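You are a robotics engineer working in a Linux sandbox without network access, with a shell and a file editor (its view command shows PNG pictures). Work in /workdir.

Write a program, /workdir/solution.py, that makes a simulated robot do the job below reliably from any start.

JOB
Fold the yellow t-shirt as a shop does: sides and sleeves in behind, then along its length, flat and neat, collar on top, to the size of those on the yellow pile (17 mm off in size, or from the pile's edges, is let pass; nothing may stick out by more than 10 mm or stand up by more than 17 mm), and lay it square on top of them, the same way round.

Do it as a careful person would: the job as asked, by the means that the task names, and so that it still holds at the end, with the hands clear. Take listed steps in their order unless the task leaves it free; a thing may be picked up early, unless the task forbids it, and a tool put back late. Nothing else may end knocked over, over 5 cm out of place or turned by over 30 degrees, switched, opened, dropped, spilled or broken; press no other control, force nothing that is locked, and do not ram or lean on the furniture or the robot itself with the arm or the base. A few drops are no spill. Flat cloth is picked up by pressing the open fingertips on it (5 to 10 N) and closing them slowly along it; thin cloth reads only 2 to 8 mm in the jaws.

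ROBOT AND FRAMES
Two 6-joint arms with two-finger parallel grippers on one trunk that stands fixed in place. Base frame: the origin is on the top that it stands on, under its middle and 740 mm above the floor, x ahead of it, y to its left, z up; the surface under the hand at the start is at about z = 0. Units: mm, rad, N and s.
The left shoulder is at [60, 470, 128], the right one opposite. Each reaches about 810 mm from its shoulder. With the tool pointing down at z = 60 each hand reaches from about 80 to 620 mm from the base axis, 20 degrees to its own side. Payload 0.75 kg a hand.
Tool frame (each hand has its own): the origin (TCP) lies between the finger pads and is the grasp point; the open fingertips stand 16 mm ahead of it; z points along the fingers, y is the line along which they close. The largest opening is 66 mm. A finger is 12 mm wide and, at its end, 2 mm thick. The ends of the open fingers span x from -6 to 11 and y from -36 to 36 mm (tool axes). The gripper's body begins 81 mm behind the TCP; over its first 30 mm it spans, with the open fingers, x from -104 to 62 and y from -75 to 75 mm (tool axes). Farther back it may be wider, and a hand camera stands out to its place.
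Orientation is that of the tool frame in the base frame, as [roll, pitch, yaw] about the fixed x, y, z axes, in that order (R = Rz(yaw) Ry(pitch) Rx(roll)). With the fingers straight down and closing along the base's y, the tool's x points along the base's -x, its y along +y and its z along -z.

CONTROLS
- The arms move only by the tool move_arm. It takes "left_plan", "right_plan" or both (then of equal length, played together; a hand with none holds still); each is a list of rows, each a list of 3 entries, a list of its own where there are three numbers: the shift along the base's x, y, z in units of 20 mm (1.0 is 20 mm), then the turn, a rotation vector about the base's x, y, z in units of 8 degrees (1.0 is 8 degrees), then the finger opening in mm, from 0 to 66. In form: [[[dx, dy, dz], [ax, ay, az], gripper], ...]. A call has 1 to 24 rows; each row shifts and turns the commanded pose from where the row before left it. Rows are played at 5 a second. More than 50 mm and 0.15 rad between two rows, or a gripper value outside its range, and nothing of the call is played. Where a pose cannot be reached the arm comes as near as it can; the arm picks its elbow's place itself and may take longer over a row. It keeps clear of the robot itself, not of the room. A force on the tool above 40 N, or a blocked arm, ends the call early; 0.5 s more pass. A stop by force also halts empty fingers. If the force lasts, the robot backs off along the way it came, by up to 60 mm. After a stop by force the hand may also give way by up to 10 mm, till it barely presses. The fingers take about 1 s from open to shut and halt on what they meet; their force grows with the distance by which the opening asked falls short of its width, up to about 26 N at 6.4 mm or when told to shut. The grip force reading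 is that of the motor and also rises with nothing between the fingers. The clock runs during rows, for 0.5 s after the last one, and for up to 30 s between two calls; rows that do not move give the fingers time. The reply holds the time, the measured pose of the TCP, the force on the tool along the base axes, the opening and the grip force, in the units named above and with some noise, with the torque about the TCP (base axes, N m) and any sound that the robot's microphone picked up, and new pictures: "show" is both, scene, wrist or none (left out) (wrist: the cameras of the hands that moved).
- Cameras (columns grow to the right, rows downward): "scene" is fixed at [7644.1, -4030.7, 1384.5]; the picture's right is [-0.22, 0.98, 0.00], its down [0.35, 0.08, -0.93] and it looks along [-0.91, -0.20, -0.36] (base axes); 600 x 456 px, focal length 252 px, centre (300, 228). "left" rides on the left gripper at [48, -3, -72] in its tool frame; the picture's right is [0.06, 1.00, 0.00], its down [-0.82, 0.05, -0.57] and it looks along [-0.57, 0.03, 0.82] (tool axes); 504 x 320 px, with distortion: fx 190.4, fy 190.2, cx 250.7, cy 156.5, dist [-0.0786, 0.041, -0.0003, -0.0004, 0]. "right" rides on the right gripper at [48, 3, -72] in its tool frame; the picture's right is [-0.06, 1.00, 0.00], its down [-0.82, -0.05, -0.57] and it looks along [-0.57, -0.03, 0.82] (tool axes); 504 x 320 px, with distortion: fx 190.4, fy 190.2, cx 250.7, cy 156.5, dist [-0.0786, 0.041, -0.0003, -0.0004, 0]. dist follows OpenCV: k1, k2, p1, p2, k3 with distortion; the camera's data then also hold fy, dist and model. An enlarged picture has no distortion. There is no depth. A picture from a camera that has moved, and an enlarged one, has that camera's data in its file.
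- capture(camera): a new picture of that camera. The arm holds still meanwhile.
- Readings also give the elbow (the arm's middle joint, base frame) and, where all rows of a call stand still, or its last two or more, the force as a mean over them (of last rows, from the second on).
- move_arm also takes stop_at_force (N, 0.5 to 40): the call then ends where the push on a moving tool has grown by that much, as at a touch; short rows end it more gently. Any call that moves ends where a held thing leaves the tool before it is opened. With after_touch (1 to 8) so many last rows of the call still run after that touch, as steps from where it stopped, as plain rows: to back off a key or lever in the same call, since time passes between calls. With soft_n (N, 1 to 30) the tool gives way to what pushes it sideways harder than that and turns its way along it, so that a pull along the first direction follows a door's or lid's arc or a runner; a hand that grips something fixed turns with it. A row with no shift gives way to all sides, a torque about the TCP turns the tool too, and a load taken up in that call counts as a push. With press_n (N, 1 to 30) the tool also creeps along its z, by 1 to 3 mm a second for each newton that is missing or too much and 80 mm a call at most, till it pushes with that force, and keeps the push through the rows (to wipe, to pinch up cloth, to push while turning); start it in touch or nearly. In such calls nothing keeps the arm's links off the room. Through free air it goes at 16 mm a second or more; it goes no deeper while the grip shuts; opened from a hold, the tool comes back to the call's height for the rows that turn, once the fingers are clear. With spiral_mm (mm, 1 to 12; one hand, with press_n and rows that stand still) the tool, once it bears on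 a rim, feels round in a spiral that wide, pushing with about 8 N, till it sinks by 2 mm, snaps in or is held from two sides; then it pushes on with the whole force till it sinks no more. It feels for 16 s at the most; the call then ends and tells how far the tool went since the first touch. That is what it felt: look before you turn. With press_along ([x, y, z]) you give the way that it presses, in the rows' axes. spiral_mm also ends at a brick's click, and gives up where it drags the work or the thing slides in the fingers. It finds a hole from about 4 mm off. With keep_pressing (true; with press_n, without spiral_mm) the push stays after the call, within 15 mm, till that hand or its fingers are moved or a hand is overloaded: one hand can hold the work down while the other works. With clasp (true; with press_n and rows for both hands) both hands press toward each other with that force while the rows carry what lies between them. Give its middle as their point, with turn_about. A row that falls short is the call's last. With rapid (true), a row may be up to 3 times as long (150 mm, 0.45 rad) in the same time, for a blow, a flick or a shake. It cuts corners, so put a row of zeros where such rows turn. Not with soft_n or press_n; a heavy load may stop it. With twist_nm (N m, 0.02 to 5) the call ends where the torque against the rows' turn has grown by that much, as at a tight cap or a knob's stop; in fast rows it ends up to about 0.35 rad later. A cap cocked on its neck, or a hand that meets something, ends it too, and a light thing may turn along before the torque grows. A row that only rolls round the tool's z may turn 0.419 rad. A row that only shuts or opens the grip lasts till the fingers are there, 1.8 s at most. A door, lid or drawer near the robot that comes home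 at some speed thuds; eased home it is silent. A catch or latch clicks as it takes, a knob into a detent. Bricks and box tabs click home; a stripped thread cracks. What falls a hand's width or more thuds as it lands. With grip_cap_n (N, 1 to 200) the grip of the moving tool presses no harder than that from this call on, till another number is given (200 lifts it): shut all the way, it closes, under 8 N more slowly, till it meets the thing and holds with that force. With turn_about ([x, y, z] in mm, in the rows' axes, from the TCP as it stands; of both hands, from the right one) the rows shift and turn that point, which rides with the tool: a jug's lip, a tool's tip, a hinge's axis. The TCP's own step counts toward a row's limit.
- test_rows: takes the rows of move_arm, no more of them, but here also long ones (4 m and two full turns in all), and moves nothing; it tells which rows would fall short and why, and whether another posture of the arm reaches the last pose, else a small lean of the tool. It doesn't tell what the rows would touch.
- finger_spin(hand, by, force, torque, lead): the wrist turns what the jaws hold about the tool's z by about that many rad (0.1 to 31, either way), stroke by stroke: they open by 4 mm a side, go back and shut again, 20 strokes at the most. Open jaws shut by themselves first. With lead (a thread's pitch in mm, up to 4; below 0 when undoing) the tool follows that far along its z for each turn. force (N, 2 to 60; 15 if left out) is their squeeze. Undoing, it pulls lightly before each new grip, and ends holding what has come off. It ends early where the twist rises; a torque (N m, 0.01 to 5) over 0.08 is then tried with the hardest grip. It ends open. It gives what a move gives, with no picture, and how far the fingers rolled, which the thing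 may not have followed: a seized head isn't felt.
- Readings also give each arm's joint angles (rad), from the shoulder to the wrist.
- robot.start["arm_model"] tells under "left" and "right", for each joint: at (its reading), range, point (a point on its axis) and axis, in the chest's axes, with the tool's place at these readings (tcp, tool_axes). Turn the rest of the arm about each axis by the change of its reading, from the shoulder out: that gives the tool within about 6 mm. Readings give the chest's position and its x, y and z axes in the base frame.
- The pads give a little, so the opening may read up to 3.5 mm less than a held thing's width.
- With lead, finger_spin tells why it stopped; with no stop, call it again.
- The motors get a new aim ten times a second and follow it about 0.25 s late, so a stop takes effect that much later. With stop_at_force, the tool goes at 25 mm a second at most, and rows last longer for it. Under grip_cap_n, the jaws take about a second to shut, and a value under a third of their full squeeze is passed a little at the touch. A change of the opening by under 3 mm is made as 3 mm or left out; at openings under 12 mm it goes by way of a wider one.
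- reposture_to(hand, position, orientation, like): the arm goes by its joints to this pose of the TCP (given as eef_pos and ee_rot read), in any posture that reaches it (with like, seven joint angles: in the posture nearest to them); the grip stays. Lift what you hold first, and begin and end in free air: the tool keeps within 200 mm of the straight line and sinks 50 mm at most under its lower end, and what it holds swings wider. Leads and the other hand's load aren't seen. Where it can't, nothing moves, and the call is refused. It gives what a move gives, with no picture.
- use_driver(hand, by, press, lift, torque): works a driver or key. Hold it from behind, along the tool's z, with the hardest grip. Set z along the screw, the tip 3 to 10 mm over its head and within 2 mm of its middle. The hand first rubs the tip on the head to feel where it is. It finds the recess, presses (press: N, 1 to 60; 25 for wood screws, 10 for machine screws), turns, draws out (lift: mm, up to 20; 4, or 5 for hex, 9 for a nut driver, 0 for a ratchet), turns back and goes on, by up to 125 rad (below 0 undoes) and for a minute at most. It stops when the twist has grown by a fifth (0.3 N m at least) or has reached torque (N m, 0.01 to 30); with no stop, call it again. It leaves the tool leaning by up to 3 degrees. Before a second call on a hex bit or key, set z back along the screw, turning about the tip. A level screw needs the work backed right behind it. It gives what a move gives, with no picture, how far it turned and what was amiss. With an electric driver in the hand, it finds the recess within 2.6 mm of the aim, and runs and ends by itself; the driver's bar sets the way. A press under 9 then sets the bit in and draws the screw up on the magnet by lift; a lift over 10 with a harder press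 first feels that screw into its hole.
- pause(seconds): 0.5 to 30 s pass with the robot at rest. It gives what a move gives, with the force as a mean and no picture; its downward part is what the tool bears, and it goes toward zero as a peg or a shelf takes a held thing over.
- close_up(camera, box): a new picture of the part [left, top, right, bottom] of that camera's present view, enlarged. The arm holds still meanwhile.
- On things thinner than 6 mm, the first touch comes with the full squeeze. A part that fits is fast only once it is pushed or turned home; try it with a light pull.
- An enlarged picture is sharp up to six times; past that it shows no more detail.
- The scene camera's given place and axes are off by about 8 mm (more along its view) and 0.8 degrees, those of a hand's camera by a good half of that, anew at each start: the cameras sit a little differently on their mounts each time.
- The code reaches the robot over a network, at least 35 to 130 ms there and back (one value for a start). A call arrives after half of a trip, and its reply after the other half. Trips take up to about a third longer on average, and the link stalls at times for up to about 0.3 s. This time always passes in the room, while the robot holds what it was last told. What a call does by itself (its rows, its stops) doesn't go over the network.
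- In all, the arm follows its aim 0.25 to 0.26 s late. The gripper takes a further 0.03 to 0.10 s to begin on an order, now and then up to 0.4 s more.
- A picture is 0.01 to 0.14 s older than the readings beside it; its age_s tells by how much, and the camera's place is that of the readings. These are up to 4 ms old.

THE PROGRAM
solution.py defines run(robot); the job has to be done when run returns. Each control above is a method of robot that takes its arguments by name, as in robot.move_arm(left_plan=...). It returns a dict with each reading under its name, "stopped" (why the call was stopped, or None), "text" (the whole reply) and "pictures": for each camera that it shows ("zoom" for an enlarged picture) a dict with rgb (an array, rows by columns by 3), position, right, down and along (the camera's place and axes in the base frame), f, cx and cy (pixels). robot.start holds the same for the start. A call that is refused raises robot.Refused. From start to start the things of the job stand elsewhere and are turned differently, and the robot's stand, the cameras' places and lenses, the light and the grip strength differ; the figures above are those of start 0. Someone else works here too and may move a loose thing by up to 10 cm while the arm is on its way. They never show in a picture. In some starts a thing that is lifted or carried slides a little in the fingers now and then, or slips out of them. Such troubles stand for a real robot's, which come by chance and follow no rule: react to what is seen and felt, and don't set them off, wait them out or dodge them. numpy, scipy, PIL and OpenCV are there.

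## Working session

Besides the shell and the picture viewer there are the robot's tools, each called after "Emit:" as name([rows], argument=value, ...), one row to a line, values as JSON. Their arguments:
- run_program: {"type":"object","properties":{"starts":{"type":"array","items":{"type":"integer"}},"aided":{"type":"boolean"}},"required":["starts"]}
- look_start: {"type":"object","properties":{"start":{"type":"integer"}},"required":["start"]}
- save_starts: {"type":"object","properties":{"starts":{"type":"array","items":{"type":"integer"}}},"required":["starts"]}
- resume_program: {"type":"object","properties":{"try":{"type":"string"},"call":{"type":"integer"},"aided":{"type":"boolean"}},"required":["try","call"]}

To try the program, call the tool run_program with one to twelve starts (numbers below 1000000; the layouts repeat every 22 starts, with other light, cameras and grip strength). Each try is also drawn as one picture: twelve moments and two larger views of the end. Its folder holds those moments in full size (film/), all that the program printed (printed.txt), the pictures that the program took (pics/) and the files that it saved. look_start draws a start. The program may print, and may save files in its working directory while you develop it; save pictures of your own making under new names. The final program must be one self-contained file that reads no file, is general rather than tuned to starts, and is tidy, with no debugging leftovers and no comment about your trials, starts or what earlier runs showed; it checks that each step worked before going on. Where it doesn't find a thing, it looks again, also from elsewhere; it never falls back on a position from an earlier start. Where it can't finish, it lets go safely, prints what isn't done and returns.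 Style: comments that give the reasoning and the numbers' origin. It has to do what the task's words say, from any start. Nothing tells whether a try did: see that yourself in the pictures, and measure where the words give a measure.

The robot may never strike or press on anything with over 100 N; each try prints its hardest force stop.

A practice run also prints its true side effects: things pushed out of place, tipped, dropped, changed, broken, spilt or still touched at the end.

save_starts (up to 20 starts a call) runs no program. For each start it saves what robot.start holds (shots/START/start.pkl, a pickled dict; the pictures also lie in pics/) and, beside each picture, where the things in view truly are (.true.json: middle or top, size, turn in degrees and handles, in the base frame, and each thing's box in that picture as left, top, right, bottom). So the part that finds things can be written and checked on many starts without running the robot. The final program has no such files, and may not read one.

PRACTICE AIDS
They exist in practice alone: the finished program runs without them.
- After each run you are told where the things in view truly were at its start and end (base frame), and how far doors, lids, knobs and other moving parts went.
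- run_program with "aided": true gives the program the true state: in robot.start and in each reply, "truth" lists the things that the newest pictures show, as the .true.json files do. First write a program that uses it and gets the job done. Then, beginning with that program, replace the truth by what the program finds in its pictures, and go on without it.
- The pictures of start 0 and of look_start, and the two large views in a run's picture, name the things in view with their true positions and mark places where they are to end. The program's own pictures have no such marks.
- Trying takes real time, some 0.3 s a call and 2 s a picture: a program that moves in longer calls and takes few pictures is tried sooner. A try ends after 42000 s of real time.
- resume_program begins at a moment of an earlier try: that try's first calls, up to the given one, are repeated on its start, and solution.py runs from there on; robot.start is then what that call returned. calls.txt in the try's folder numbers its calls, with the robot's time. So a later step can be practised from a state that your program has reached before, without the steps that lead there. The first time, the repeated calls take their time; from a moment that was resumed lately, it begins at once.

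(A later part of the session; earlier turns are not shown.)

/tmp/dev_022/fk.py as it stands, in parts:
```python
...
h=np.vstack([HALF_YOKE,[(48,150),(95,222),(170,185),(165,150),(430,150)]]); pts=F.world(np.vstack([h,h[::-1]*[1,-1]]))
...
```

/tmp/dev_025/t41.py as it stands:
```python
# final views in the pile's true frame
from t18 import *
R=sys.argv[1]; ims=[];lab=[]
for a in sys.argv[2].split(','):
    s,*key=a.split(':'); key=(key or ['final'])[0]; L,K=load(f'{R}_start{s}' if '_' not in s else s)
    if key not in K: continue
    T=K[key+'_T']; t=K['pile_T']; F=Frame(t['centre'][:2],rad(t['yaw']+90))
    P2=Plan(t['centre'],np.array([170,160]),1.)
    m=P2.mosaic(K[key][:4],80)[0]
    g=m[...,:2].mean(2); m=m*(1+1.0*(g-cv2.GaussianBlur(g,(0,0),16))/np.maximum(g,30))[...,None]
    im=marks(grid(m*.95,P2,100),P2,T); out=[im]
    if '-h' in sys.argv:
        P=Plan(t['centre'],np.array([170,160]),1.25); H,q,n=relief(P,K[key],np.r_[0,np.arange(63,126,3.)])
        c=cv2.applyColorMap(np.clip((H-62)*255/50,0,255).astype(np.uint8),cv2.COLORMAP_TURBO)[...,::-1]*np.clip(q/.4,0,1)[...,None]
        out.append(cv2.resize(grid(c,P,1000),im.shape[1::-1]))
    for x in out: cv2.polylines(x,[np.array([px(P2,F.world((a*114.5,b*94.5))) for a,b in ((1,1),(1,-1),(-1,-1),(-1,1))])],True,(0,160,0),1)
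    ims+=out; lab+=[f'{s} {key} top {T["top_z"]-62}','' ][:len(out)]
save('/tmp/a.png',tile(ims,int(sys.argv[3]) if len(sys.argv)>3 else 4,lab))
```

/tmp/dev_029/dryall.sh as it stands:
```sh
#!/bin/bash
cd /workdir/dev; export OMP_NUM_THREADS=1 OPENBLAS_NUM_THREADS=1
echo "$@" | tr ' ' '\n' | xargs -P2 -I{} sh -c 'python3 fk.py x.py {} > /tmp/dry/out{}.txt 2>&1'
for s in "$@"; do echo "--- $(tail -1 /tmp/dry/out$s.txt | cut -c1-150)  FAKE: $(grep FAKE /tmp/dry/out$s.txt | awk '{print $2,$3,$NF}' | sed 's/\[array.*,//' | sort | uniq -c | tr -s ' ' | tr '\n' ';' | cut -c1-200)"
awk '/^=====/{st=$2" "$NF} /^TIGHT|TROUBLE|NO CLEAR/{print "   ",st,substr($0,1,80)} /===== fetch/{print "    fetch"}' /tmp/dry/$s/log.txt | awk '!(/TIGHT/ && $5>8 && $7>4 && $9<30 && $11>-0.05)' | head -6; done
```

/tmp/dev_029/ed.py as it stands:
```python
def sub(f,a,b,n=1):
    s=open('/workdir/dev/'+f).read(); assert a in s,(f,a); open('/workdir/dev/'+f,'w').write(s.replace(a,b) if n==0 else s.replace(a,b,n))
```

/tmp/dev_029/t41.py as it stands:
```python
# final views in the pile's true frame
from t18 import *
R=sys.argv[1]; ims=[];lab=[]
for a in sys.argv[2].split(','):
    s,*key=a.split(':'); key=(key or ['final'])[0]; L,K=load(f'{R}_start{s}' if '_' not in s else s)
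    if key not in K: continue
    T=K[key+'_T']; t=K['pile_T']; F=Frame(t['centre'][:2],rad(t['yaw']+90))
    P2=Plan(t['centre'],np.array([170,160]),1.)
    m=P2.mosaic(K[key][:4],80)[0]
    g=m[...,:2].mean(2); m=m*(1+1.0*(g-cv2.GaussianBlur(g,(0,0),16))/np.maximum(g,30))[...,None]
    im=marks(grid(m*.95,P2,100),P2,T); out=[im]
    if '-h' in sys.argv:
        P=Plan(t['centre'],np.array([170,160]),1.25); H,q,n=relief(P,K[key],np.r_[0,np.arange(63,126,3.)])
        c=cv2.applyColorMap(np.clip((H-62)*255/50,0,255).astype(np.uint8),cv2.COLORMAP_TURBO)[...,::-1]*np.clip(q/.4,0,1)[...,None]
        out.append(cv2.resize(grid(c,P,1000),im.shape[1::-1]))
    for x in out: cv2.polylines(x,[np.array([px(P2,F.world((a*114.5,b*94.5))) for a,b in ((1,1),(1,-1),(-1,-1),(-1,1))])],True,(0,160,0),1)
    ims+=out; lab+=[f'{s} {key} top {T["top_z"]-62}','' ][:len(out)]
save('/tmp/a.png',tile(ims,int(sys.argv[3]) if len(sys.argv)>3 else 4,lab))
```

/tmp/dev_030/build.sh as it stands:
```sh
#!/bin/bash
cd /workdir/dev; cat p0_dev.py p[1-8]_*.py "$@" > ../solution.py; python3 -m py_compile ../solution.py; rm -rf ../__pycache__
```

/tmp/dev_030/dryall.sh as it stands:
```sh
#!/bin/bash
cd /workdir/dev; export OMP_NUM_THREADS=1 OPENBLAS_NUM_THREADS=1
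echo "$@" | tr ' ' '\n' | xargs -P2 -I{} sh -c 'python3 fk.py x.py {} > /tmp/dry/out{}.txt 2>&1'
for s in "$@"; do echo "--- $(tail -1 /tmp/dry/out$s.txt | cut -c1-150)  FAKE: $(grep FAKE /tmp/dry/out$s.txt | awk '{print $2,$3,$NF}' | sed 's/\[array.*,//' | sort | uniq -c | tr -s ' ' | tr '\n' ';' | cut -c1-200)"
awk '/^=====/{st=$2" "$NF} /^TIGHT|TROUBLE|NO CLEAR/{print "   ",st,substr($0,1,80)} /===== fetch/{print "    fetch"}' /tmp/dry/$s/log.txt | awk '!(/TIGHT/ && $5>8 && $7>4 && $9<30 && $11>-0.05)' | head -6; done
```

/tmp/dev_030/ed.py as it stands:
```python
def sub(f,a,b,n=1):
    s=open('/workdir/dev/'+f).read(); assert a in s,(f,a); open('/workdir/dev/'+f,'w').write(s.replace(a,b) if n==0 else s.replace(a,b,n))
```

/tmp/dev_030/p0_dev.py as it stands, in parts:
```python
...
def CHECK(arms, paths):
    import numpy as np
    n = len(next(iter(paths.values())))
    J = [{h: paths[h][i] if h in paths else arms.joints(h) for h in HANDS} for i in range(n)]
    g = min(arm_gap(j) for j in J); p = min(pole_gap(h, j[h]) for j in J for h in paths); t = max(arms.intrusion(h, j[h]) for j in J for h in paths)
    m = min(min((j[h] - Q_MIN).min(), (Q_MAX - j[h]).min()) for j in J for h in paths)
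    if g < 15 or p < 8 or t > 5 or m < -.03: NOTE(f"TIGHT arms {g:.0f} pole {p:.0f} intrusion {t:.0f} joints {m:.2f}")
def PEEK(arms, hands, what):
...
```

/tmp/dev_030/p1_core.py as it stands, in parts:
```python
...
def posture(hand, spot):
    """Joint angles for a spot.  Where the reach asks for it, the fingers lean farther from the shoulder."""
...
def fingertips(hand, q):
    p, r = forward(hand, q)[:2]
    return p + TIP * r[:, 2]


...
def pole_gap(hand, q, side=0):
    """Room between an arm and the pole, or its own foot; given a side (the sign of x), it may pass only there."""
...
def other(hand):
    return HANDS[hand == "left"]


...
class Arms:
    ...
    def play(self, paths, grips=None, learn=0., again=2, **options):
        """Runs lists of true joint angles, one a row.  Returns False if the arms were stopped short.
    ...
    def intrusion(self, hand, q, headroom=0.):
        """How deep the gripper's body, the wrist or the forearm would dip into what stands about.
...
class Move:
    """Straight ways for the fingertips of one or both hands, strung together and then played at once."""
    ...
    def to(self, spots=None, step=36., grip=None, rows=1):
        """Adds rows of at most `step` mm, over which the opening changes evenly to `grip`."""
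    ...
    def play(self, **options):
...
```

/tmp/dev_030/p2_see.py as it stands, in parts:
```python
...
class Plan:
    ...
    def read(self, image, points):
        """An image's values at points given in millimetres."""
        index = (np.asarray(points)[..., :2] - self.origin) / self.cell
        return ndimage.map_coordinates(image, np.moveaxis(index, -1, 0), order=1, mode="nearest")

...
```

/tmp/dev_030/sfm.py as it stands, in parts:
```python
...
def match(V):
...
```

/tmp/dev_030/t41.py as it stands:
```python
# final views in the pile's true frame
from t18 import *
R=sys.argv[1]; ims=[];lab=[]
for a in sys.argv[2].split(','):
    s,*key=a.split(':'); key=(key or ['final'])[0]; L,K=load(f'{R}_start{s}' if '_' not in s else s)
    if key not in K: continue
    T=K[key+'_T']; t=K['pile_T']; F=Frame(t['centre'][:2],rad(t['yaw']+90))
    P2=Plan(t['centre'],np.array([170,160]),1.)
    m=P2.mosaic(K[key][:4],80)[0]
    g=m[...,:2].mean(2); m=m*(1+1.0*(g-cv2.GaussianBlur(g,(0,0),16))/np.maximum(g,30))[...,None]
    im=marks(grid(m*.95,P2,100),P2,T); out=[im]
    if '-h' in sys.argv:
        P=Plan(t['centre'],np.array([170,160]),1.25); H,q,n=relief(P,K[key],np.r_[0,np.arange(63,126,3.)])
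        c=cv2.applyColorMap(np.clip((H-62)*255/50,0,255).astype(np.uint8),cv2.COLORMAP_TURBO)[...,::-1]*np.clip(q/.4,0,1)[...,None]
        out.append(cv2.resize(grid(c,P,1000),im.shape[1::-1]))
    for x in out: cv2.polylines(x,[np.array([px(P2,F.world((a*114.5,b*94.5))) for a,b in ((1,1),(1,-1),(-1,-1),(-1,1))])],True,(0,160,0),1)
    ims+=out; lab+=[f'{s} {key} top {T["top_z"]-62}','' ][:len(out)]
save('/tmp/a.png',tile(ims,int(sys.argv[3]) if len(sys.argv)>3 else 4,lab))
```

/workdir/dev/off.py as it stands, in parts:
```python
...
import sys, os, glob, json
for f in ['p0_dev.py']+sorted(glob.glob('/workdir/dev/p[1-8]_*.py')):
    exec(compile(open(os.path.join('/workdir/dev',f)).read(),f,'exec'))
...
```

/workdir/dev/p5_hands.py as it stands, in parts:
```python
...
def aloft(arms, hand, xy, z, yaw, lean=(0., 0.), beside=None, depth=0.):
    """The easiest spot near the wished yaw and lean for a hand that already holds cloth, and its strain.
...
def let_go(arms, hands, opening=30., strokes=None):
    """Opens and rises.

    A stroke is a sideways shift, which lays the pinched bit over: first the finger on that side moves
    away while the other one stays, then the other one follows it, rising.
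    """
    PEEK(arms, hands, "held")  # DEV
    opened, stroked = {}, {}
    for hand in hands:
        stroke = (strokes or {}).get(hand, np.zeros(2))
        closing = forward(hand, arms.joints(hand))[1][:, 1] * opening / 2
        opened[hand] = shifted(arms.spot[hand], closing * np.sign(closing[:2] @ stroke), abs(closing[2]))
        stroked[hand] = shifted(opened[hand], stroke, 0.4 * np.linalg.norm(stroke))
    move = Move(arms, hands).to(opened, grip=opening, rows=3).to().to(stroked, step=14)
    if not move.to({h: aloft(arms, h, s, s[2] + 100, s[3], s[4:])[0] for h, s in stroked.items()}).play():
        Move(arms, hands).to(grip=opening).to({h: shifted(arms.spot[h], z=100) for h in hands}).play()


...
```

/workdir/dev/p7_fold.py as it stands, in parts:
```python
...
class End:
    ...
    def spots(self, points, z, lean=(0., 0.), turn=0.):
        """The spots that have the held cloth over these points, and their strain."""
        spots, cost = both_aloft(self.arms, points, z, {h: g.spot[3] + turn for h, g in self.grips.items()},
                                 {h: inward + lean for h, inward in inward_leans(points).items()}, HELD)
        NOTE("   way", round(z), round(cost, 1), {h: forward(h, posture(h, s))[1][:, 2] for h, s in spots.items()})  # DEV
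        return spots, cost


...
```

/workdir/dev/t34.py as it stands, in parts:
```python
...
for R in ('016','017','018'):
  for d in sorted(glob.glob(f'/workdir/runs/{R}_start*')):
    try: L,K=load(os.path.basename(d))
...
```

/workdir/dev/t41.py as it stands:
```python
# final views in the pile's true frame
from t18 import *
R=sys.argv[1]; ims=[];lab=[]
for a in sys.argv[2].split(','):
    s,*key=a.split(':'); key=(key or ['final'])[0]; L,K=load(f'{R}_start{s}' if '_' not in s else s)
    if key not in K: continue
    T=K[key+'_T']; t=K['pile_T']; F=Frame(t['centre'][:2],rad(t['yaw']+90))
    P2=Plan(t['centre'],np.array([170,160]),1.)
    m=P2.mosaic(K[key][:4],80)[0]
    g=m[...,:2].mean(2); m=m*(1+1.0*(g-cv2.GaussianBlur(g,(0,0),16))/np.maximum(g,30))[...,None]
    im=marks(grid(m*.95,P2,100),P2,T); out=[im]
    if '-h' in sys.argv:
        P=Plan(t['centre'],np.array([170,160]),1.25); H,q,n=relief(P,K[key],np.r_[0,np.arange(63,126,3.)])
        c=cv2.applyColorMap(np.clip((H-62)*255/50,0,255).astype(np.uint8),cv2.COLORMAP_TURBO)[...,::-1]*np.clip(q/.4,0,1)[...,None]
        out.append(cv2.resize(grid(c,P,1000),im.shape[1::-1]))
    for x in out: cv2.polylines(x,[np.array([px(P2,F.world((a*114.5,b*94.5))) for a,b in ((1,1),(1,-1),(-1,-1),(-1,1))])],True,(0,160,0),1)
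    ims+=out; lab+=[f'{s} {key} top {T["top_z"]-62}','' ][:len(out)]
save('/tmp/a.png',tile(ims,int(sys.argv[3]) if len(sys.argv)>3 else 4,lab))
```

```bash
cd /workdir/dev; python3 - <<'EOF'
from ed import sub
sub('p0_dev.py','''intrusion {t:.0f} joints {m:.2f}")''','''intrusion {t:.0f} joints {m:.2f}", *[f"{i}/{n}{h[0]}{fingertips(h, j[h]).round()}p{pole_gap(h, j[h]):.0f}i{arms.intrusion(h, j[h]):.0f}" for i, j in enumerate(J) for h in paths if pole_gap(h, j[h]) < 8 or arms.intrusion(h, j[h]) > 15][:8])''')
EOF
./dryall.sh 0 14 19 21 >/dev/null; for s in 0 14 19 21; do echo == $s; sed -n '/===== length/,$p' /tmp/dry/$s/log.txt | grep -E "way|TIGHT|^packet" | sed 's/array//g; s/  */ /g' | cut -c1-250; done
```

```text
== 0
 way 35 0.1 {'right': ([ 0.14, 0.44, -0.89]), 'left': ([-0.14, -0.56, -0.81])}
 way 105 0.1 {'right': ([ 0.19, 0.43, -0.88]), 'left': ([-0.03, -0.56, -0.83])}
 way 160 0.1 {'right': ([ 0.24, 0.41, -0.88]), 'left': ([-0.17, -0.47, -0.86])}
 way 60 0.1 {'right': ([ 0.31, 0.39, -0.87]), 'left': ([-0.04, -0.6 , -0.8 ])}
 way 24 0.1 {'right': ([ 0.33, 0.38, -0.86]), 'left': ([-0.06, -0.56, -0.83])}
packet [130.12 221.15] -0.31 225 [191. 193. 191. 191. 190. 191. 190. 190. 190. 190.]
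 way 35 0.1 {'right': ([ 0.14, 0.44, -0.89]), 'left': ([-0.25, -0.5 , -0.83])}
 way 228 0.1 {'left': ([ 0.38, -0.31, -0.87]), 'right': ([-0.15, 0.58, -0.8 ])}
 way 138 0.1 {'right': ([-0.05, 0.49, -0.87]), 'left': ([-0.44, -0.43, -0.79])}
 way 285 0.0 {'right': ([ 0.19, 0.6 , -0.77]), 'left': ([-0.14, -0.44, -0.89])}
 way 285 0.1 {'left': ([ 0.05, -0.46, -0.89]), 'right': ([-0.11, 0.56, -0.82])}
 way 285 0.0 {'left': ([ 0.41, -0.42, -0.81]), 'right': ([-0.09, 0.48, -0.87])}
 way 228 0.1 {'left': ([ 0.38, -0.31, -0.87]), 'right': ([-0.15, 0.58, -0.8 ])}
 way 206 0.0 {'left': ([ 0.45, -0.34, -0.83]), 'right': ([-0.02, 0.52, -0.85])}
 way 142 0.0 {'left': ([ 0.58, -0.38, -0.72]), 'right': ([ 0.12, 0.59, -0.8 ])}
 way 107 0.1 {'left': ([ 0.38, -0.47, -0.8 ]), 'right': ([ 0.05, 0.56, -0.83])}
 way 86 0.4 {'left': ([ 0.18, -0.54, -0.82]), 'right': ([-0.28, 0.37, -0.88])}
 way 78 0.4 {'left': ([ 0.18, -0.53, -0.83]), 'right': ([-0.28, 0.37, -0.88])}
TIGHT arms 43 pole 3 intrusion 31 joints 0.28 1/9r[ 112. -315. 78.]p30i31 2/9r[ 106. -319. 79.]p26i31 3/9r[ 106. -319. 79.]p26i31 4/9r[ 98. -324. 83.]p22i27 5/9l[ 28. -226. 86.]p3i0 5/9r[ 89. -329. 87.]p18i23
== 14
 way 35 0.0 {'right': ([ 0.2 , 0.5 , -0.84]), 'left': ([-0.14, -0.44, -0.89])}
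 way 105 0.1 {'right': ([ 0.19, 0.43, -0.88]), 'left': ([-0.23, -0.45, -0.86])}
 way 160 0.1 {'right': ([ 0.25, 0.41, -0.88]), 'left': ([ 0.07, -0.53, -0.84])}
 way 60 0.1 {'right': ([ 0.32, 0.38, -0.87]), 'left': ([ 0.13, -0.55, -0.82])}
 way 24 0.1 {'right': ([ 0.34, 0.37, -0.86]), 'left': ([ 0.03, -0.62, -0.79])}
TIGHT arms 36 pole 5 intrusion 0 joints 0.14 5/9l[182. 280. 26.]p5i0
packet [150.6 232.59] -0.33 224 [194. 194. 194. 193. 192. 193. 193. 193. 193. 193.]
 way 35 0.1 {'right': ([ 0.14, 0.43, -0.89]), 'left': ([-0.07, -0.54, -0.84])}
 way 227 0.1 {'left': ([ 0.29, -0.38, -0.88]), 'right': ([ 0.14, 0.54, -0.83])}
 way 137 0.1 {'right': ([-0.04, 0.49, -0.87]), 'left': ([-0.44, -0.41, -0.8 ])}
 way 284 0.0 {'right': ([ 0.22, 0.65, -0.73]), 'left': ([-0.15, -0.43, -0.89])}
 way 284 0.1 {'left': ([-0.01, -0.45, -0.89]), 'right': ([ 0.07, 0.56, -0.83])}
 way 284 0.0 {'left': ([ 0.3 , -0.41, -0.86]), 'right': ([ 0.03, 0.48, -0.88])}
 way 227 0.1 {'left': ([ 0.29, -0.38, -0.88]), 'right': ([ 0.14, 0.54, -0.83])}
 way 205 0.1 {'left': ([ 0.37, -0.35, -0.86]), 'right': ([ 0.17, 0.6 , -0.78])}
 way 142 0.1 {'left': ([ 0.39, -0.3 , -0.87]), 'right': ([ 0.15, 0.6 , -0.78])}
 way 107 0.4 {'left': ([ 0.19, -0.47, -0.86]), 'right': ([ 0.18, 0.52, -0.83])}
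 way 86 0.4 {'left': ([ 0.07, -0.36, -0.93]), 'right': ([ 0.04, 0.6 , -0.8 ])}
 way 78 0.4 {'left': ([ 0.07, -0.36, -0.93]), 'right': ([-0.01, 0.56, -0.83])}
TIGHT arms 29 pole -5 intrusion 0 joints 0.16 4/9l[ -1. -163. 78.]p2i0 5/9l[ -11. -166. 82.]p-5i0 6/9l[ -11. -166. 116.]p4i0
== 19
 way 35 0.0 {'right': ([ 0.17, 0.43, -0.89]), 'left': ([-0.07, -0.5 , -0.86])}
 way 105 0.0 {'right': ([ 0.21, 0.42, -0.88]), 'left': ([-0.12, -0.45, -0.88])}
 way 160 0.0 {'right': ([ 0.27, 0.39, -0.88]), 'left': ([-0.07, -0.47, -0.88])}
 way 60 0.0 {'right': ([ 0.33, 0.37, -0.87]), 'left': ([-0.01, -0.49, -0.87])}
 way 24 0.0 {'right': ([ 0.36, 0.36, -0.86]), 'left': ([ 0.02, -0.5 , -0.86])}
packet [159.78 179.78] -0.37 222 [193. 192. 192. 191. 192. 191. 191. 192. 191. 192.]
 way 35 0.1 {'right': ([ 0.15, 0.43, -0.89]), 'left': ([-0.27, -0.49, -0.83])}
 way 221 0.0 {'left': ([ 0.24, -0.61, -0.75]), 'right': ([ 0.15, 0.46, -0.87])}
 way 133 0.1 {'right': ([-0.01, 0.49, -0.87]), 'left': ([-0.46, -0.4 , -0.79])}
 way 278 0.1 {'right': ([ 0.18, 0.43, -0.89]), 'left': ([-0.28, -0.48, -0.83])}
 way 278 0.1 {'left': ([-0.08, -0.45, -0.89]), 'right': ([ 0.01, 0.55, -0.83])}
 way 278 0.0 {'left': ([ 0.26, -0.71, -0.65]), 'right': ([ 0.15, 0.46, -0.87])}
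 way 221 0.0 {'left': ([ 0.24, -0.61, -0.75]), 'right': ([ 0.15, 0.46, -0.87])}
 way 199 0.0 {'left': ([ 0.27, -0.5 , -0.82]), 'right': ([ 0.23, 0.46, -0.86])}
 way 142 0.1 {'left': ([ 0.42, -0.42, -0.8 ]), 'right': ([ 0.44, 0.56, -0.71])}
 way 107 0.1 {'left': ([ 0.28, -0.37, -0.88]), 'right': ([ 0.37, 0.56, -0.74])}
 way 86 1.1 {'left': ([ 0.15, -0.38, -0.91]), 'right': ([ 0.36, 0.46, -0.81])}
 way 78 2.0 {'left': ([ 0.15, -0.38, -0.91]), 'right': ([ 0.64, 0.21, -0.74])}
TIGHT arms 21 pole -10 intrusion 0 joints 0.16 2/9l[ 21. -178. 74.]p5i0 3/9l[ 21. -178. 74.]p5i0 4/9l[ 11. -178. 78.]p-2i0 5/9l[ 1. -179. 82.]p-10i0 6/9l[ 1. -179. 116.]p-3i0 7/9l[ 1. -179. 149.]p7i0
== 21
 way 35 0.1 {'right': ([ 0.08, 0.46, -0.89]), 'left': ([-0.01, -0.56, -0.83])}
 way 105 0.1 {'right': ([ 0.13, 0.45, -0.88]), 'left': ([-0.17, -0.46, -0.87])}
 way 160 0.1 {'right': ([ 0.19, 0.44, -0.88]), 'left': ([ 0.02, -0.59, -0.8 ])}
 way 60 0.1 {'right': ([ 0.26, 0.42, -0.87]), 'left': ([ 0.02, -0.59, -0.81])}
 way 24 0.1 {'right': ([ 0.28, 0.42, -0.86]), 'left': ([-0.02, -0.49, -0.87])}
TIGHT arms 28 pole -5 intrusion 0 joints 0.21 1/9r[151. 86. 19.]p6i0 2/9r[145. 87. 20.]p3i0 3/9r[145. 87. 20.]p3i0 4/9r[135. 89. 24.]p-2i0 5/9r[125. 91. 28.]p-5i0
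packet [119.15 152.14] -0.19 223 [186. 189. 189. 189. 189. 190. 189. 189. 189. 189.]
 way 35 0.1 {'right': ([ 0.08, 0.45, -0.89]), 'left': ([-0.08, -0.57, -0.82])}
 way 222 0.0 {'left': ([ 0.27, -0.48, -0.84]), 'right': ([ 0.06, 0.49, -0.87])}
 way 134 0.1 {'right': ([-0.1 , 0.49, -0.87]), 'left': ([-0.35, -0.51, -0.79])}
 way 279 0.1 {'right': ([ 0.09, 0.45, -0.89]), 'left': ([-0.23, -0.45, -0.86])}
 way 279 0.1 {'left': ([ 0.01, -0.46, -0.89]), 'right': ([-0.12, 0.52, -0.85])}
 way 279 0.0 {'left': ([ 0.27, -0.63, -0.73]), 'right': ([ 0.06, 0.49, -0.87])}
 way 222 0.0 {'left': ([ 0.27, -0.48, -0.84]), 'right': ([ 0.06, 0.49, -0.87])}
 way 200 0.1 {'left': ([ 0.21, -0.57, -0.79]), 'right': ([ 0.14, 0.5 , -0.85])}
 way 142 2.3 {'left': ([-0.27, -0.51, -0.82]), 'right': ([ 0.29, 0.53, -0.79])}
 way 107 4.0 {'left': ([-0.55, -0.5 , -0.67]), 'right': ([ 0.22, 0.52, -0.83])}
 way 86 4.0 {'left': ([-0.62, -0.44, -0.65]), 'right': ([ 0.14, 0.21, -0.97])}
 way 78 4.3 {'left': ([-0.62, -0.43, -0.65]), 'right': ([ 0.14, 0.21, -0.97])}
TIGHT arms 36 pole -4 intrusion 131 joints 0.16 0/9r[ -84. -328. 74.]p68i107 1/9r[ -91. -329. 75.]p72i116 2/9r[ -98. -331. 77.]p76i125 3/9r[ -98. -331. 77.]p76i125 4/9l[-141. -210. 100.]p3i0 4/9r[-108. -333. 81.]p84i131 5/9l[-151. -213. 104.]p-4i0 5/
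```

```bash
cd /workdir/dev; python3 - <<'EOF'
from ed import sub
sub('p5_hands.py','''    move = Move(arms, hands).to(opened, grip=opening, rows=3).to().to(stroked, step=14)
    if not move.to({h: aloft(arms, h, s, s[2] + 100, s[3], s[4:])[0] for h, s in stroked.items()}).play():
''','''
    def eased(spots, rise=0.):
        return {h: aloft(arms, h, s, s[2] + rise, s[3], s[4:],
                         posture(other(h), spots[other(h)] + [0, 0, rise, 0, 0, 0]) if len(spots) > 1 else None)[0]
                for h, s in spots.items()}

    move = Move(arms, hands).to(eased(opened), grip=opening, rows=3).to().to(eased(stroked), step=14)
    if not move.to(eased(stroked, 100)).play():
''')
EOF
./dryall.sh 0 4 9 14 15 19 21 16; ./build.sh x.py
```

```text
--- 0 sim time 230 cpu 19  FAKE: 
--- 4 sim time 229 cpu 21  FAKE: 
--- 9 sim time 233 cpu 20  FAKE: 
--- 14 sim time 239 cpu 20  FAKE: 
--- 15 sim time 232 cpu 20  FAKE: 
--- 19 sim time 237 cpu 19  FAKE: 
--- 21 sim time 234 cpu 20  FAKE: 
    stack 242 TIGHT arms 34 pole 17 intrusion 85 joints 0.10 11/15r[-120. -336.  107.]p104i85 
--- 16 sim time 230 cpu 20  FAKE: 
```

Emit:
run_program(starts=[286,288,290,295,296,297,298,299,300,301,305,307], aided=true)

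```text
start 286: the program ran to its end; ended at 349 s after 387 calls; force stops 0; side effects: none; picture: runs/032_start286/film.png
truly, at the start (base frame, mm): yellow t-shirt middle [137.0, 153.0, 24.0], its own corners (two of the hem, then the upper outer ends) [[125.0, 181.0, 1.0], [117.0, 157.0, 1.0], [169.0, 108.0, 1.0], [55.0, 154.0, 7.0]], the middle of its top edge [197.0, 163.0, 10.0], 23% lying open; tape roll middle [491.0, -406.0, 24.0], turned -88.0 degrees; forme leaflet middle [521.0, -697.0, 133.0], turned 2.0 degrees; folded yellow t-shirt middle [167.0, -211.0, 52.0], turned -59.0 degrees; card box middle [720.0, -378.0, 18.0], turned 100.0 degrees
truly, at the end (base frame, mm): yellow t-shirt middle [148.0, -225.0, 74.0], its own corners (two of the hem, then the upper outer ends) [[194.0, -121.0, 68.0], [244.0, -235.0, 69.0], [235.0, -222.0, 81.0], [164.0, -182.0, 67.0]], the middle of its top edge [237.0, -154.0, 64.0], 30% lying open; folded yellow t-shirt middle [167.0, -211.0, 52.0], turned -59.0 degrees; folded yellow t-shirt middle [166.0, -216.0, 31.0], turned -58.0 degrees; folded yellow t-shirt middle [174.0, -218.0, 10.0], turned -60.0 degrees

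start 288: the program ran to its end; ended at 390 s after 449 calls; force stops 0; side effects: none; picture: runs/032_start288/film.png
truly, at the start (base frame, mm): yellow t-shirt middle [111.0, 208.0, 24.0], its own corners (two of the hem, then the upper outer ends) [[93.0, 232.0, 1.0], [91.0, 207.0, 1.0], [152.0, 172.0, 1.0], [31.0, 190.0, 7.0]], the middle of its top edge [167.0, 232.0, 10.0], 23% lying open; tape roll middle [543.0, -297.0, 24.0], turned -76.0 degrees; forme leaflet middle [634.0, -574.0, 133.0], turned 14.0 degrees; folded yellow t-shirt middle [255.0, -171.0, 52.0], turned -82.0 degrees; folded yellow t-shirt middle [255.0, -176.0, 31.0], turned -81.0 degrees; folded yellow t-shirt middle [262.0, -182.0, 10.0], turned -84.0 degrees; wood type e block middle [489.0, -815.0, 12.0], turned 14.0 degrees; flower ornament middle [425.0, -831.0, 12.0], turned 14.0 degrees; wood type f block middle [361.0, -848.0, 12.0], turned 14.0 degrees
truly, at the end (base frame, mm): yellow t-shirt middle [246.0, -177.0, 75.0], its own corners (two of the hem, then the upper outer ends) [[316.0, -120.0, 69.0], [315.0, -220.0, 76.0], [285.0, -180.0, 82.0], [267.0, -166.0, 69.0]], the middle of its top edge [367.0, -156.0, 65.0], 31% lying open; folded yellow t-shirt middle [255.0, -171.0, 52.0], turned -82.0 degrees; folded yellow t-shirt middle [255.0, -176.0, 31.0], turned -81.0 degrees; folded yellow t-shirt middle [262.0, -182.0, 10.0], turned -84.0 degrees

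start 290: the program ran to its end; ended at 436 s after 478 calls; force stops 0; side effects: none; picture: runs/032_start290/film.png
truly, at the start (base frame, mm): yellow t-shirt middle [45.0, 149.0, 24.0], its own corners (two of the hem, then the upper outer ends) [[23.0, 170.0, 1.0], [25.0, 145.0, 1.0], [90.0, 119.0, 1.0], [-32.0, 120.0, 7.0]], the middle of its top edge [97.0, 181.0, 10.0], 23% lying open; tape roll middle [534.0, -348.0, 24.0], turned -77.0 degrees; forme leaflet middle [617.0, -627.0, 133.0], turned 13.0 degrees; folded yellow t-shirt middle [222.0, -191.0, 52.0], turned -67.0 degrees; folded yellow t-shirt middle [221.0, -186.0, 31.0], turned -66.0 degrees; folded yellow t-shirt middle [229.0, -189.0, 10.0], turned -69.0 degrees; wood type e block middle [466.0, -864.0, 12.0], turned 13.0 degrees; card box middle [754.0, -278.0, 18.0], turned 111.0 degrees
truly, at the end (base frame, mm): yellow t-shirt middle [213.0, -203.0, 75.0], its own corners (two of the hem, then the upper outer ends) [[236.0, -125.0, 72.0], [282.0, -262.0, 66.0], [290.0, -236.0, 77.0], [272.0, -170.0, 63.0]], the middle of its top edge [329.0, -137.0, 59.0], 32% lying open; folded yellow t-shirt middle [222.0, -191.0, 52.0], turned -67.0 degrees; folded yellow t-shirt middle [221.0, -186.0, 31.0], turned -66.0 degrees; folded yellow t-shirt middle [229.0, -189.0, 10.0], turned -69.0 degrees

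start 295: the program ran to its end; ended at 430 s after 506 calls; force stops 0; side effects: none; picture: runs/032_start295/film.png
truly, at the start (base frame, mm): yellow t-shirt middle [161.0, 97.0, 24.0], its own corners (two of the hem, then the upper outer ends) [[140.0, 119.0, 1.0], [141.0, 93.0, 1.0], [206.0, 66.0, 1.0], [83.0, 70.0, 7.0]], the middle of its top edge [214.0, 127.0, 10.0], 23% lying open; tape roll middle [545.0, -455.0, 24.0], turned -84.0 degrees; forme leaflet middle [595.0, -743.0, 133.0], turned 6.0 degrees; folded yellow t-shirt middle [125.0, -231.0, 52.0], turned -97.0 degrees; card box middle [772.0, -411.0, 18.0], turned 104.0 degrees
truly, at the end (base frame, mm): yellow t-shirt middle [112.0, -234.0, 75.0], its own corners (two of the hem, then the upper outer ends) [[197.0, -207.0, 73.0], [176.0, -301.0, 74.0], [149.0, -284.0, 76.0], [128.0, -255.0, 67.0]], the middle of its top edge [235.0, -238.0, 64.0], 30% lying open; folded yellow t-shirt middle [125.0, -231.0, 52.0], turned -97.0 degrees; folded yellow t-shirt middle [124.0, -237.0, 31.0], turned -95.0 degrees; folded yellow t-shirt middle [129.0, -242.0, 10.0], turned -98.0 degrees

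start 296: the program ran to its end; ended at 377 s after 427 calls; force stops 0; side effects: none; picture: runs/032_start296/film.png
truly, at the start (base frame, mm): tape roll middle [567.0, -378.0, 24.0], turned -77.0 degrees; forme leaflet middle [654.0, -656.0, 133.0], turned 13.0 degrees; card box middle [555.0, 658.0, 18.0], turned 98.0 degrees
truly, at the end (base frame, mm): yellow t-shirt middle [190.0, -208.0, 75.0], its own corners (two of the hem, then the upper outer ends) [[281.0, -164.0, 78.0], [264.0, -293.0, 69.0], [213.0, -226.0, 70.0], [212.0, -172.0, 73.0]], the middle of its top edge [308.0, -202.0, 65.0], 30% lying open; folded yellow t-shirt middle [201.0, -210.0, 52.0], turned -96.0 degrees; folded yellow t-shirt middle [198.0, -212.0, 31.0], turned -95.0 degrees; folded yellow t-shirt middle [203.0, -216.0, 10.0], turned -97.0 degrees

start 297: the program ran to its end; ended at 379 s after 421 calls; force stops 0; side effects: none; picture: runs/032_start297/film.png
truly, at the start (base frame, mm): yellow t-shirt middle [139.0, 141.0, 24.0], its own corners (two of the hem, then the upper outer ends) [[124.0, 168.0, 1.0], [118.0, 143.0, 1.0], [173.0, 99.0, 1.0], [56.0, 137.0, 7.0]], the middle of its top edge [197.0, 156.0, 10.0], 23% lying open; tape roll middle [547.0, -458.0, 24.0], turned -84.0 degrees; forme leaflet middle [596.0, -746.0, 133.0], turned 6.0 degrees; card box middle [774.0, -415.0, 18.0], turned 104.0 degrees
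truly, at the end (base frame, mm): yellow t-shirt middle [161.0, -275.0, 75.0], its own corners (two of the hem, then the upper outer ends) [[254.0, -253.0, 70.0], [224.0, -331.0, 72.0], [228.0, -254.0, 79.0], [218.0, -268.0, 69.0]], the middle of its top edge [276.0, -290.0, 62.0], 28% lying open; folded yellow t-shirt middle [165.0, -272.0, 52.0], turned -102.0 degrees; folded yellow t-shirt middle [162.0, -274.0, 31.0], turned -101.0 degrees; folded yellow t-shirt middle [167.0, -279.0, 10.0], turned -104.0 degrees

start 298: the program ran to its end; ended at 330 s after 413 calls; force stops 0; side effects: none; picture: runs/032_start298/film.png
truly, at the start (base frame, mm): yellow t-shirt middle [128.0, 125.0, 24.0], its own corners (two of the hem, then the upper outer ends) [[139.0, 154.0, 1.0], [117.0, 143.0, 1.0], [119.0, 72.0, 1.0], [71.0, 185.0, 7.0]], the middle of its top edge [178.0, 91.0, 10.0], 23% lying open; tape roll middle [355.0, -552.0, 24.0], turned -101.0 degrees; card box middle [584.0, -576.0, 18.0], turned 87.0 degrees; forme leaflet middle [319.0, -842.0, 133.0], turned -11.0 degrees
truly, at the end (base frame, mm): yellow t-shirt middle [59.0, -212.0, 73.0], its own corners (two of the hem, then the upper outer ends) [[118.0, -132.0, 68.0], [141.0, -217.0, 66.0], [154.0, -247.0, 79.0], [80.0, -162.0, 72.0]], the middle of its top edge [171.0, -167.0, 65.0], 29% lying open; folded yellow t-shirt middle [84.0, -222.0, 52.0], turned -82.0 degrees; folded yellow t-shirt middle [83.0, -224.0, 31.0], turned -81.0 degrees; folded yellow t-shirt middle [90.0, -227.0, 10.0], turned -83.0 degrees; tape roll middle [355.0, -552.0, 24.0], turned -101.0 degrees

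start 299: the program ran to its end; ended at 396 s after 439 calls; force stops 0; side effects: none; picture: runs/032_start299/film.png
truly, at the start (base frame, mm): yellow t-shirt middle [195.0, 89.0, 24.0], its own corners (two of the hem, then the upper outer ends) [[177.0, 113.0, 1.0], [174.0, 88.0, 1.0], [235.0, 52.0, 1.0], [114.0, 73.0, 7.0]], the middle of its top edge [251.0, 112.0, 10.0], 24% lying open; tape roll middle [531.0, -497.0, 24.0], turned -90.0 degrees; folded yellow t-shirt middle [229.0, -265.0, 52.0], turned -118.0 degrees; folded yellow t-shirt middle [225.0, -260.0, 31.0], turned -117.0 degrees; folded yellow t-shirt middle [228.0, -268.0, 10.0], turned -120.0 degrees; forme leaflet middle [552.0, -788.0, 133.0], turned 0.0 degrees; card box middle [761.0, -476.0, 18.0], turned 98.0 degrees
truly, at the end (base frame, mm): yellow t-shirt middle [216.0, -261.0, 75.0], its own corners (two of the hem, then the upper outer ends) [[302.0, -251.0, 69.0], [255.0, -339.0, 76.0], [234.0, -330.0, 73.0], [222.0, -302.0, 75.0]], the middle of its top edge [328.0, -309.0, 66.0], 30% lying open; folded yellow t-shirt middle [229.0, -265.0, 52.0], turned -118.0 degrees; folded yellow t-shirt middle [225.0, -260.0, 31.0], turned -117.0 degrees; folded yellow t-shirt middle [228.0, -268.0, 10.0], turned -120.0 degrees

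start 300: the program ran to its end; ended at 415 s after 466 calls; force stops 0; side effects: none; picture: runs/032_start300/film.png
truly, at the start (base frame, mm): yellow t-shirt middle [168.0, 168.0, 24.0], its own corners (two of the hem, then the upper outer ends) [[147.0, 191.0, 1.0], [147.0, 166.0, 1.0], [211.0, 136.0, 1.0], [89.0, 144.0, 7.0]], the middle of its top edge [221.0, 197.0, 10.0], 23% lying open; tape roll middle [580.0, -421.0, 24.0], turned -84.0 degrees; forme leaflet middle [633.0, -708.0, 133.0], turned 6.0 degrees
truly, at the end (base frame, mm): yellow t-shirt middle [113.0, -189.0, 76.0], its own corners (two of the hem, then the upper outer ends) [[126.0, -92.0, 73.0], [208.0, -204.0, 69.0], [168.0, -247.0, 80.0], [152.0, -193.0, 77.0]], the middle of its top edge [215.0, -136.0, 64.0], 30% lying open; folded yellow t-shirt middle [127.0, -186.0, 52.0], turned -72.0 degrees; folded yellow t-shirt middle [127.0, -182.0, 31.0], turned -71.0 degrees; folded yellow t-shirt middle [135.0, -185.0, 10.0], turned -73.0 degrees

start 301: the program ran to its end; ended at 432 s after 515 calls; force stops 0; side effects: none; picture: runs/032_start301/film.png
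truly, at the start (base frame, mm): tape roll middle [381.0, -480.0, 24.0], turned -94.0 degrees; card box middle [611.0, -476.0, 18.0], turned 94.0 degrees; forme leaflet middle [380.0, -772.0, 133.0], turned -4.0 degrees
truly, at the end (base frame, mm): yellow t-shirt middle [20.0, -216.0, 75.0], its own corners (two of the hem, then the upper outer ends) [[64.0, -135.0, 68.0], [137.0, -247.0, 65.0], [60.0, -204.0, 76.0], [67.0, -182.0, 68.0]], the middle of its top edge [123.0, -157.0, 64.0], 28% lying open; folded yellow t-shirt middle [37.0, -211.0, 52.0], turned -64.0 degrees; folded yellow t-shirt middle [38.0, -214.0, 31.0], turned -65.0 degrees; folded yellow t-shirt middle [46.0, -216.0, 10.0], turned -68.0 degrees

start 305: the program ran to its end; ended at 388 s after 449 calls; force stops 0; side effects: none; picture: runs/032_start305/film.png
truly, at the start (base frame, mm): tape roll middle [452.0, -570.0, 24.0], turned -98.0 degrees; card box middle [682.0, -581.0, 18.0], turned 90.0 degrees; forme leaflet middle [433.0, -862.0, 133.0], turned -8.0 degrees
truly, at the end (base frame, mm): yellow t-shirt middle [115.0, -224.0, 74.0], its own corners (two of the hem, then the upper outer ends) [[167.0, -148.0, 73.0], [193.0, -267.0, 69.0], [172.0, -281.0, 80.0], [170.0, -191.0, 66.0]], the middle of its top edge [239.0, -193.0, 63.0], 31% lying open; folded yellow t-shirt middle [123.0, -232.0, 52.0], turned -87.0 degrees; folded yellow t-shirt middle [123.0, -227.0, 31.0], turned -86.0 degrees; folded yellow t-shirt middle [130.0, -233.0, 10.0], turned -88.0 degrees

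start 307: the program ran to its end; ended at 336 s after 367 calls; force stops 0; side effects: forme leaflet was pushed out of place; picture: runs/032_start307/film.png
truly, at the start (base frame, mm): yellow t-shirt middle [90.0, 178.0, 24.0], its own corners (two of the hem, then the upper outer ends) [[98.0, 207.0, 1.0], [77.0, 194.0, 1.0], [86.0, 124.0, 1.0], [28.0, 232.0, 7.0]], the middle of its top edge [143.0, 148.0, 10.0], 23% lying open; tape roll middle [323.0, -461.0, 24.0], turned -98.0 degrees; card box middle [554.0, -473.0, 18.0], turned 90.0 degrees; forme leaflet middle [302.0, -752.0, 133.0], turned -8.0 degrees; card box middle [695.0, 506.0, 18.0], turned 77.0 degrees
truly, at the end (base frame, mm): yellow t-shirt middle [-47.0, -241.0, 74.0], its own corners (two of the hem, then the upper outer ends) [[7.0, -196.0, 76.0], [50.0, -252.0, 75.0], [-28.0, -215.0, 89.0], [-50.0, -191.0, 72.0]], the middle of its top edge [51.0, -180.0, 64.0], 28% lying open; folded yellow t-shirt middle [-15.0, -245.0, 52.0], turned -76.0 degrees; folded yellow t-shirt middle [-17.0, -249.0, 31.0], turned -75.0 degrees; folded yellow t-shirt middle [-9.0, -251.0, 10.0], turned -77.0 degrees
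```

```bash
cd /workdir/dev; cat > t48.py <<'EOF'
# t48.py RUN [-v]: one-look summary of the length fold and the stacking
import sys,re,glob
R=sys.argv[1]
for d in sorted(glob.glob(f'/workdir/runs/{R}_start*')):
    try: T=open(d+'/log.txt').read().split('\n')
    except OSError: continue
    s=int(d.split('start')[1]); out=f'== {s} L{s%22} '+' '.join(re.findall(r': ([^,}]*)',next((l for l in T if 'variant' in l),'')))+' '+''.join(l[6] if l[6:8]!='sm' else 'm' for l in T if l.startswith('=====')); on=False
    for l in T:
        l=re.sub(r'\.0\b','',l)
        if l.startswith('===== length'): on=True
        if l.startswith(('TROUBLE','CRASH')): out+='\n '+l[:90]
        if not on: continue
        if l.startswith('=====') and l.split()[1] in('length','stack','shift'): out+='\n '+l.split()[1][:3]
        elif l.startswith('packet'): out+=' '+re.sub(r'\.\s*',' ',' '.join(l.split(']',1)[1].split()[1:]))
        elif l.startswith('  edge'): out+=' e'+l.split()[2]
        elif l.startswith('pinched'): out+=' '+l[10].upper()+l.split('], ')[1].split(',')[0]
        elif l.startswith('lifted'): out+=' '+l[7:]
        elif l.startswith('hang ') and '-v' in sys.argv: out+='\n   '+l.replace(',','')
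        elif re.match(r'(laid|final|shifted\d?) top',l):
            c=eval(l.split('local')[1].split('own')[0]); c.sort(key=lambda p:(p[0]>0,p[1]<0))
            out+=f"\n {l.split()[0]:5} top {float(l.split()[2])-62:.0f} "+str(c).replace(',','')+' n'+l.split('neck')[1]
        elif l.startswith('lies'): out+='\n '+l
    print(out)
EOF
python3 t48.py 032; python3 t41.py 032 286,288,290,295,296,297,298,299,300,301,305,307 6
```

```text
== 286 L0 27 30 3 hhsssmmlsp
 len e4 e-1 L6.2 e3 e4 R6 [3.4, 3.1]
 sta 221 [193 194 197 196 194 194 196 196 196 196 ] e0 e1 L8.3 e10 e-3 R7.8 [7.3, 7]
 laid  top 33 [[-117 92] [-123 -93] [77 107] [84 -96]] n [92.33 10.48]
 final top 31 [[-117 92] [-124 -95] [76 108] [83 -95]] n [90.95 10.18]
== 288 L2 32 30 3 hhsssmmllsp
 len e0 e4 L4.1 e2 e2 R4.3 [4.1, 2.6]
 len e2 e4 L4.3 e-6 e-3 R4.8 [4.3, 4.3]
 sta 226 [182 187 190 191 191 190 188 191 194 193 ] e2 e0 L7.4 e10 e0 R7.9 [7, 7.2]
 laid  top 36 [[-96 90] [-112 -90] [118 81] [102 -105]] n [115.41  -3.73]
 final top 32 [[-99 91] [-115 -90] [116 83] [101 -104]] n [114.59  -2.59]
== 290 L4 27 34 3 hhhsssmmmmlsp
 len e2 e-1 L3.3 e19 e-19 R3.3 [3, 3.3]
 sta 241 [198 197 197 193 192 192 189 191 193 192 191 ] e-1 e0 L7.4 e5 e-1 R7.8 [7, 7.4]
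 laid  top 41 [[-108 76] [-107 -101] [113 93] [118 -79]] n [122.71   7.29]
 final top 34 [[-111 76] [-109 -104] [112 94] [112 -86]] n [122.71   7.29]
== 295 L9 32 34 3 hhsssmmmmllsp
 len e-1 e-4 L5.6 e-3 e-8 R2.4
 len e-1 e-3 L5.6 e-4 e-7 R6.6 [4.5, 3.8]
 sta 229 [186 189 190 190 189 188 187 187 188 189 ] e0 e0 L7.7 e4 e-4 R6.6 [7.3, 6.6]
 laid  top 33 [[-100 84] [-100 -92] [109 91] [114 -101]] n [121.56   4.19]
 final top 29 [[-100 84] [-104 -93] [109 91] [114 -102]] n [120.57   4.08]
== 296 L10 27 30 8 hhsssmmllsp
 len e-1 e1 L2.3
 len e1 e-1 L3.1 e4 e-3 R6.6 [3.1, 3.1]
 sta 222 [183 186 188 192 194 194 194 193 197 198 ] e1 e0 L7.8 e7 e0 R7.8 [6.6, 7.4]
 laid  top 38 [[-106 88] [-105 -101] [105 83] [99 -90]] n [105.21  17.69]
 final top 31 [[-110 86] [-108 -102] [104 83] [98 -92]] n [105.11  18.69]
== 297 L11 32 30 8 hhhhssslsp
 len e-2 e-2 R6.8 e6 e-5 L3.1 [3.1, 3.4]
 sta 222 [186 185 184 184 181 179 178 177 177 177 ] e1 e1 L8.2 e0 e1 R7.8 [7.8, 7.5]
 laid  top 38 [[-99 83] [-98 -85] [108 92] [106 -98]] n [116.65   6.66]
 final top 32 [[-100 83] [-102 -88] [108 92] [105 -99]] n [115.67   6.46]
== 298 L12 27 34 8 hhhssslsp
 len e4 e1 L6.1 e-6 e-4 R6.3 [3.1, 6.1]
 sta 225 [172 176 176 174 172 172 175 171 173 170 ] e-1 e1 L8 e6 e-4 R8.6 [7.6, 7.8]
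 laid  top 35 [[-129 81] [-111 -89] [81 111] [104 -54]] n [95.97 34.78]
 final top 28 [[-134 81] [-113 -90] [82 111] [104 -54]] n [96.96 34.62]
== 299 L13 32 34 8 hhsssmmmmlsp
 len e2 e-3 L3.8 e7 e-5 R5.4 [3.8, 5.1]
 sta 223 [185 190 191 192 192 193 193 196 197 196 ] e6 e1 L7.6 e7 e-2 R7.6 [7, 7]
 laid  top 36 [[-99 95] [-98 -100] [100 94] [111 -90]] n [112.29   7.58]
 final top 31 [[-101 94] [-100 -101] [102 95] [112 -90]] n [114.53   7.65]
== 300 L14 27 30 3 hhhsssmmmlsp
 len e7 e-2 L4.8 e3 e-3 R4.6 [4.3, 2.9]
 sta 217 [189 202 203 198 192 192 189 189 185 179 ] e3 e1 L8.9 e5 e0 R8.2 [7.7, 7.7]
 laid  top 39 [[-116 84] [-93 -88] [77 111] [110 -70]] n [104.   18.8]
 final top 36 [[-119 82] [-96 -89] [76 112] [109 -70]] n [104.   18.8]
== 301 L15 32 30 3 hhhhssslsp
 len e5 e-6 L7.1 e9 e-4 R3.1 [6.1, 3.1]
 sta 223 [177 177 179 178 173 170 170 169 168 167 ] e0 e0 L8.2 e11 e1 R7.1 [7.8, 6.8]
 laid  top 35 [[-120 74] [-104 -85] [92 87] [110 -84]] n [106.57   3.45]
 final top 31 [[-121 73] [-106 -87] [92 87] [111 -84]] n [106.57   3.45]
== 305 L19 27 34 3 hhssssmmllsp
 len e-1 e-3 L5.5 e-2 e-2 R2.9 [2.5, 2.9]
 len e-4 e-2 L2.7 e4 e1 R6.9 [2.7, 3.6]
 sta 228 [185 181 180 182 181 185 188 188 189 188 ] e3 e-2 L8.6 e4 e-3 R7.6 [7.6, 7.1]
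 laid  top 34 [[-120 84] [-94 -98] [105 107] [130 -62]] n [121.99  27.23]
 final top 34 [[-120 83] [-96 -100] [104 107] [129 -64]] n [121.86  25.23]
== 307 L21 32 34 3 hhsssmmlsp
 len e-2 e-1 L4.8 e-5 e2 R4.4 [4.4, 4.4]
 sta 210 [181 188 188 186 187 186 187 188 188 ] e2 e3 L7.8 e11 e0 R8.2 [7.5, 7.5]
 laid  top 39 [[-141 85] [-102 -98] [67 107] [93 -54]] n [73.22 46.24]
 final top 35 [[-141 85] [-104 -99] [69 108] [93 -56]] n [80.25 45.43]
```

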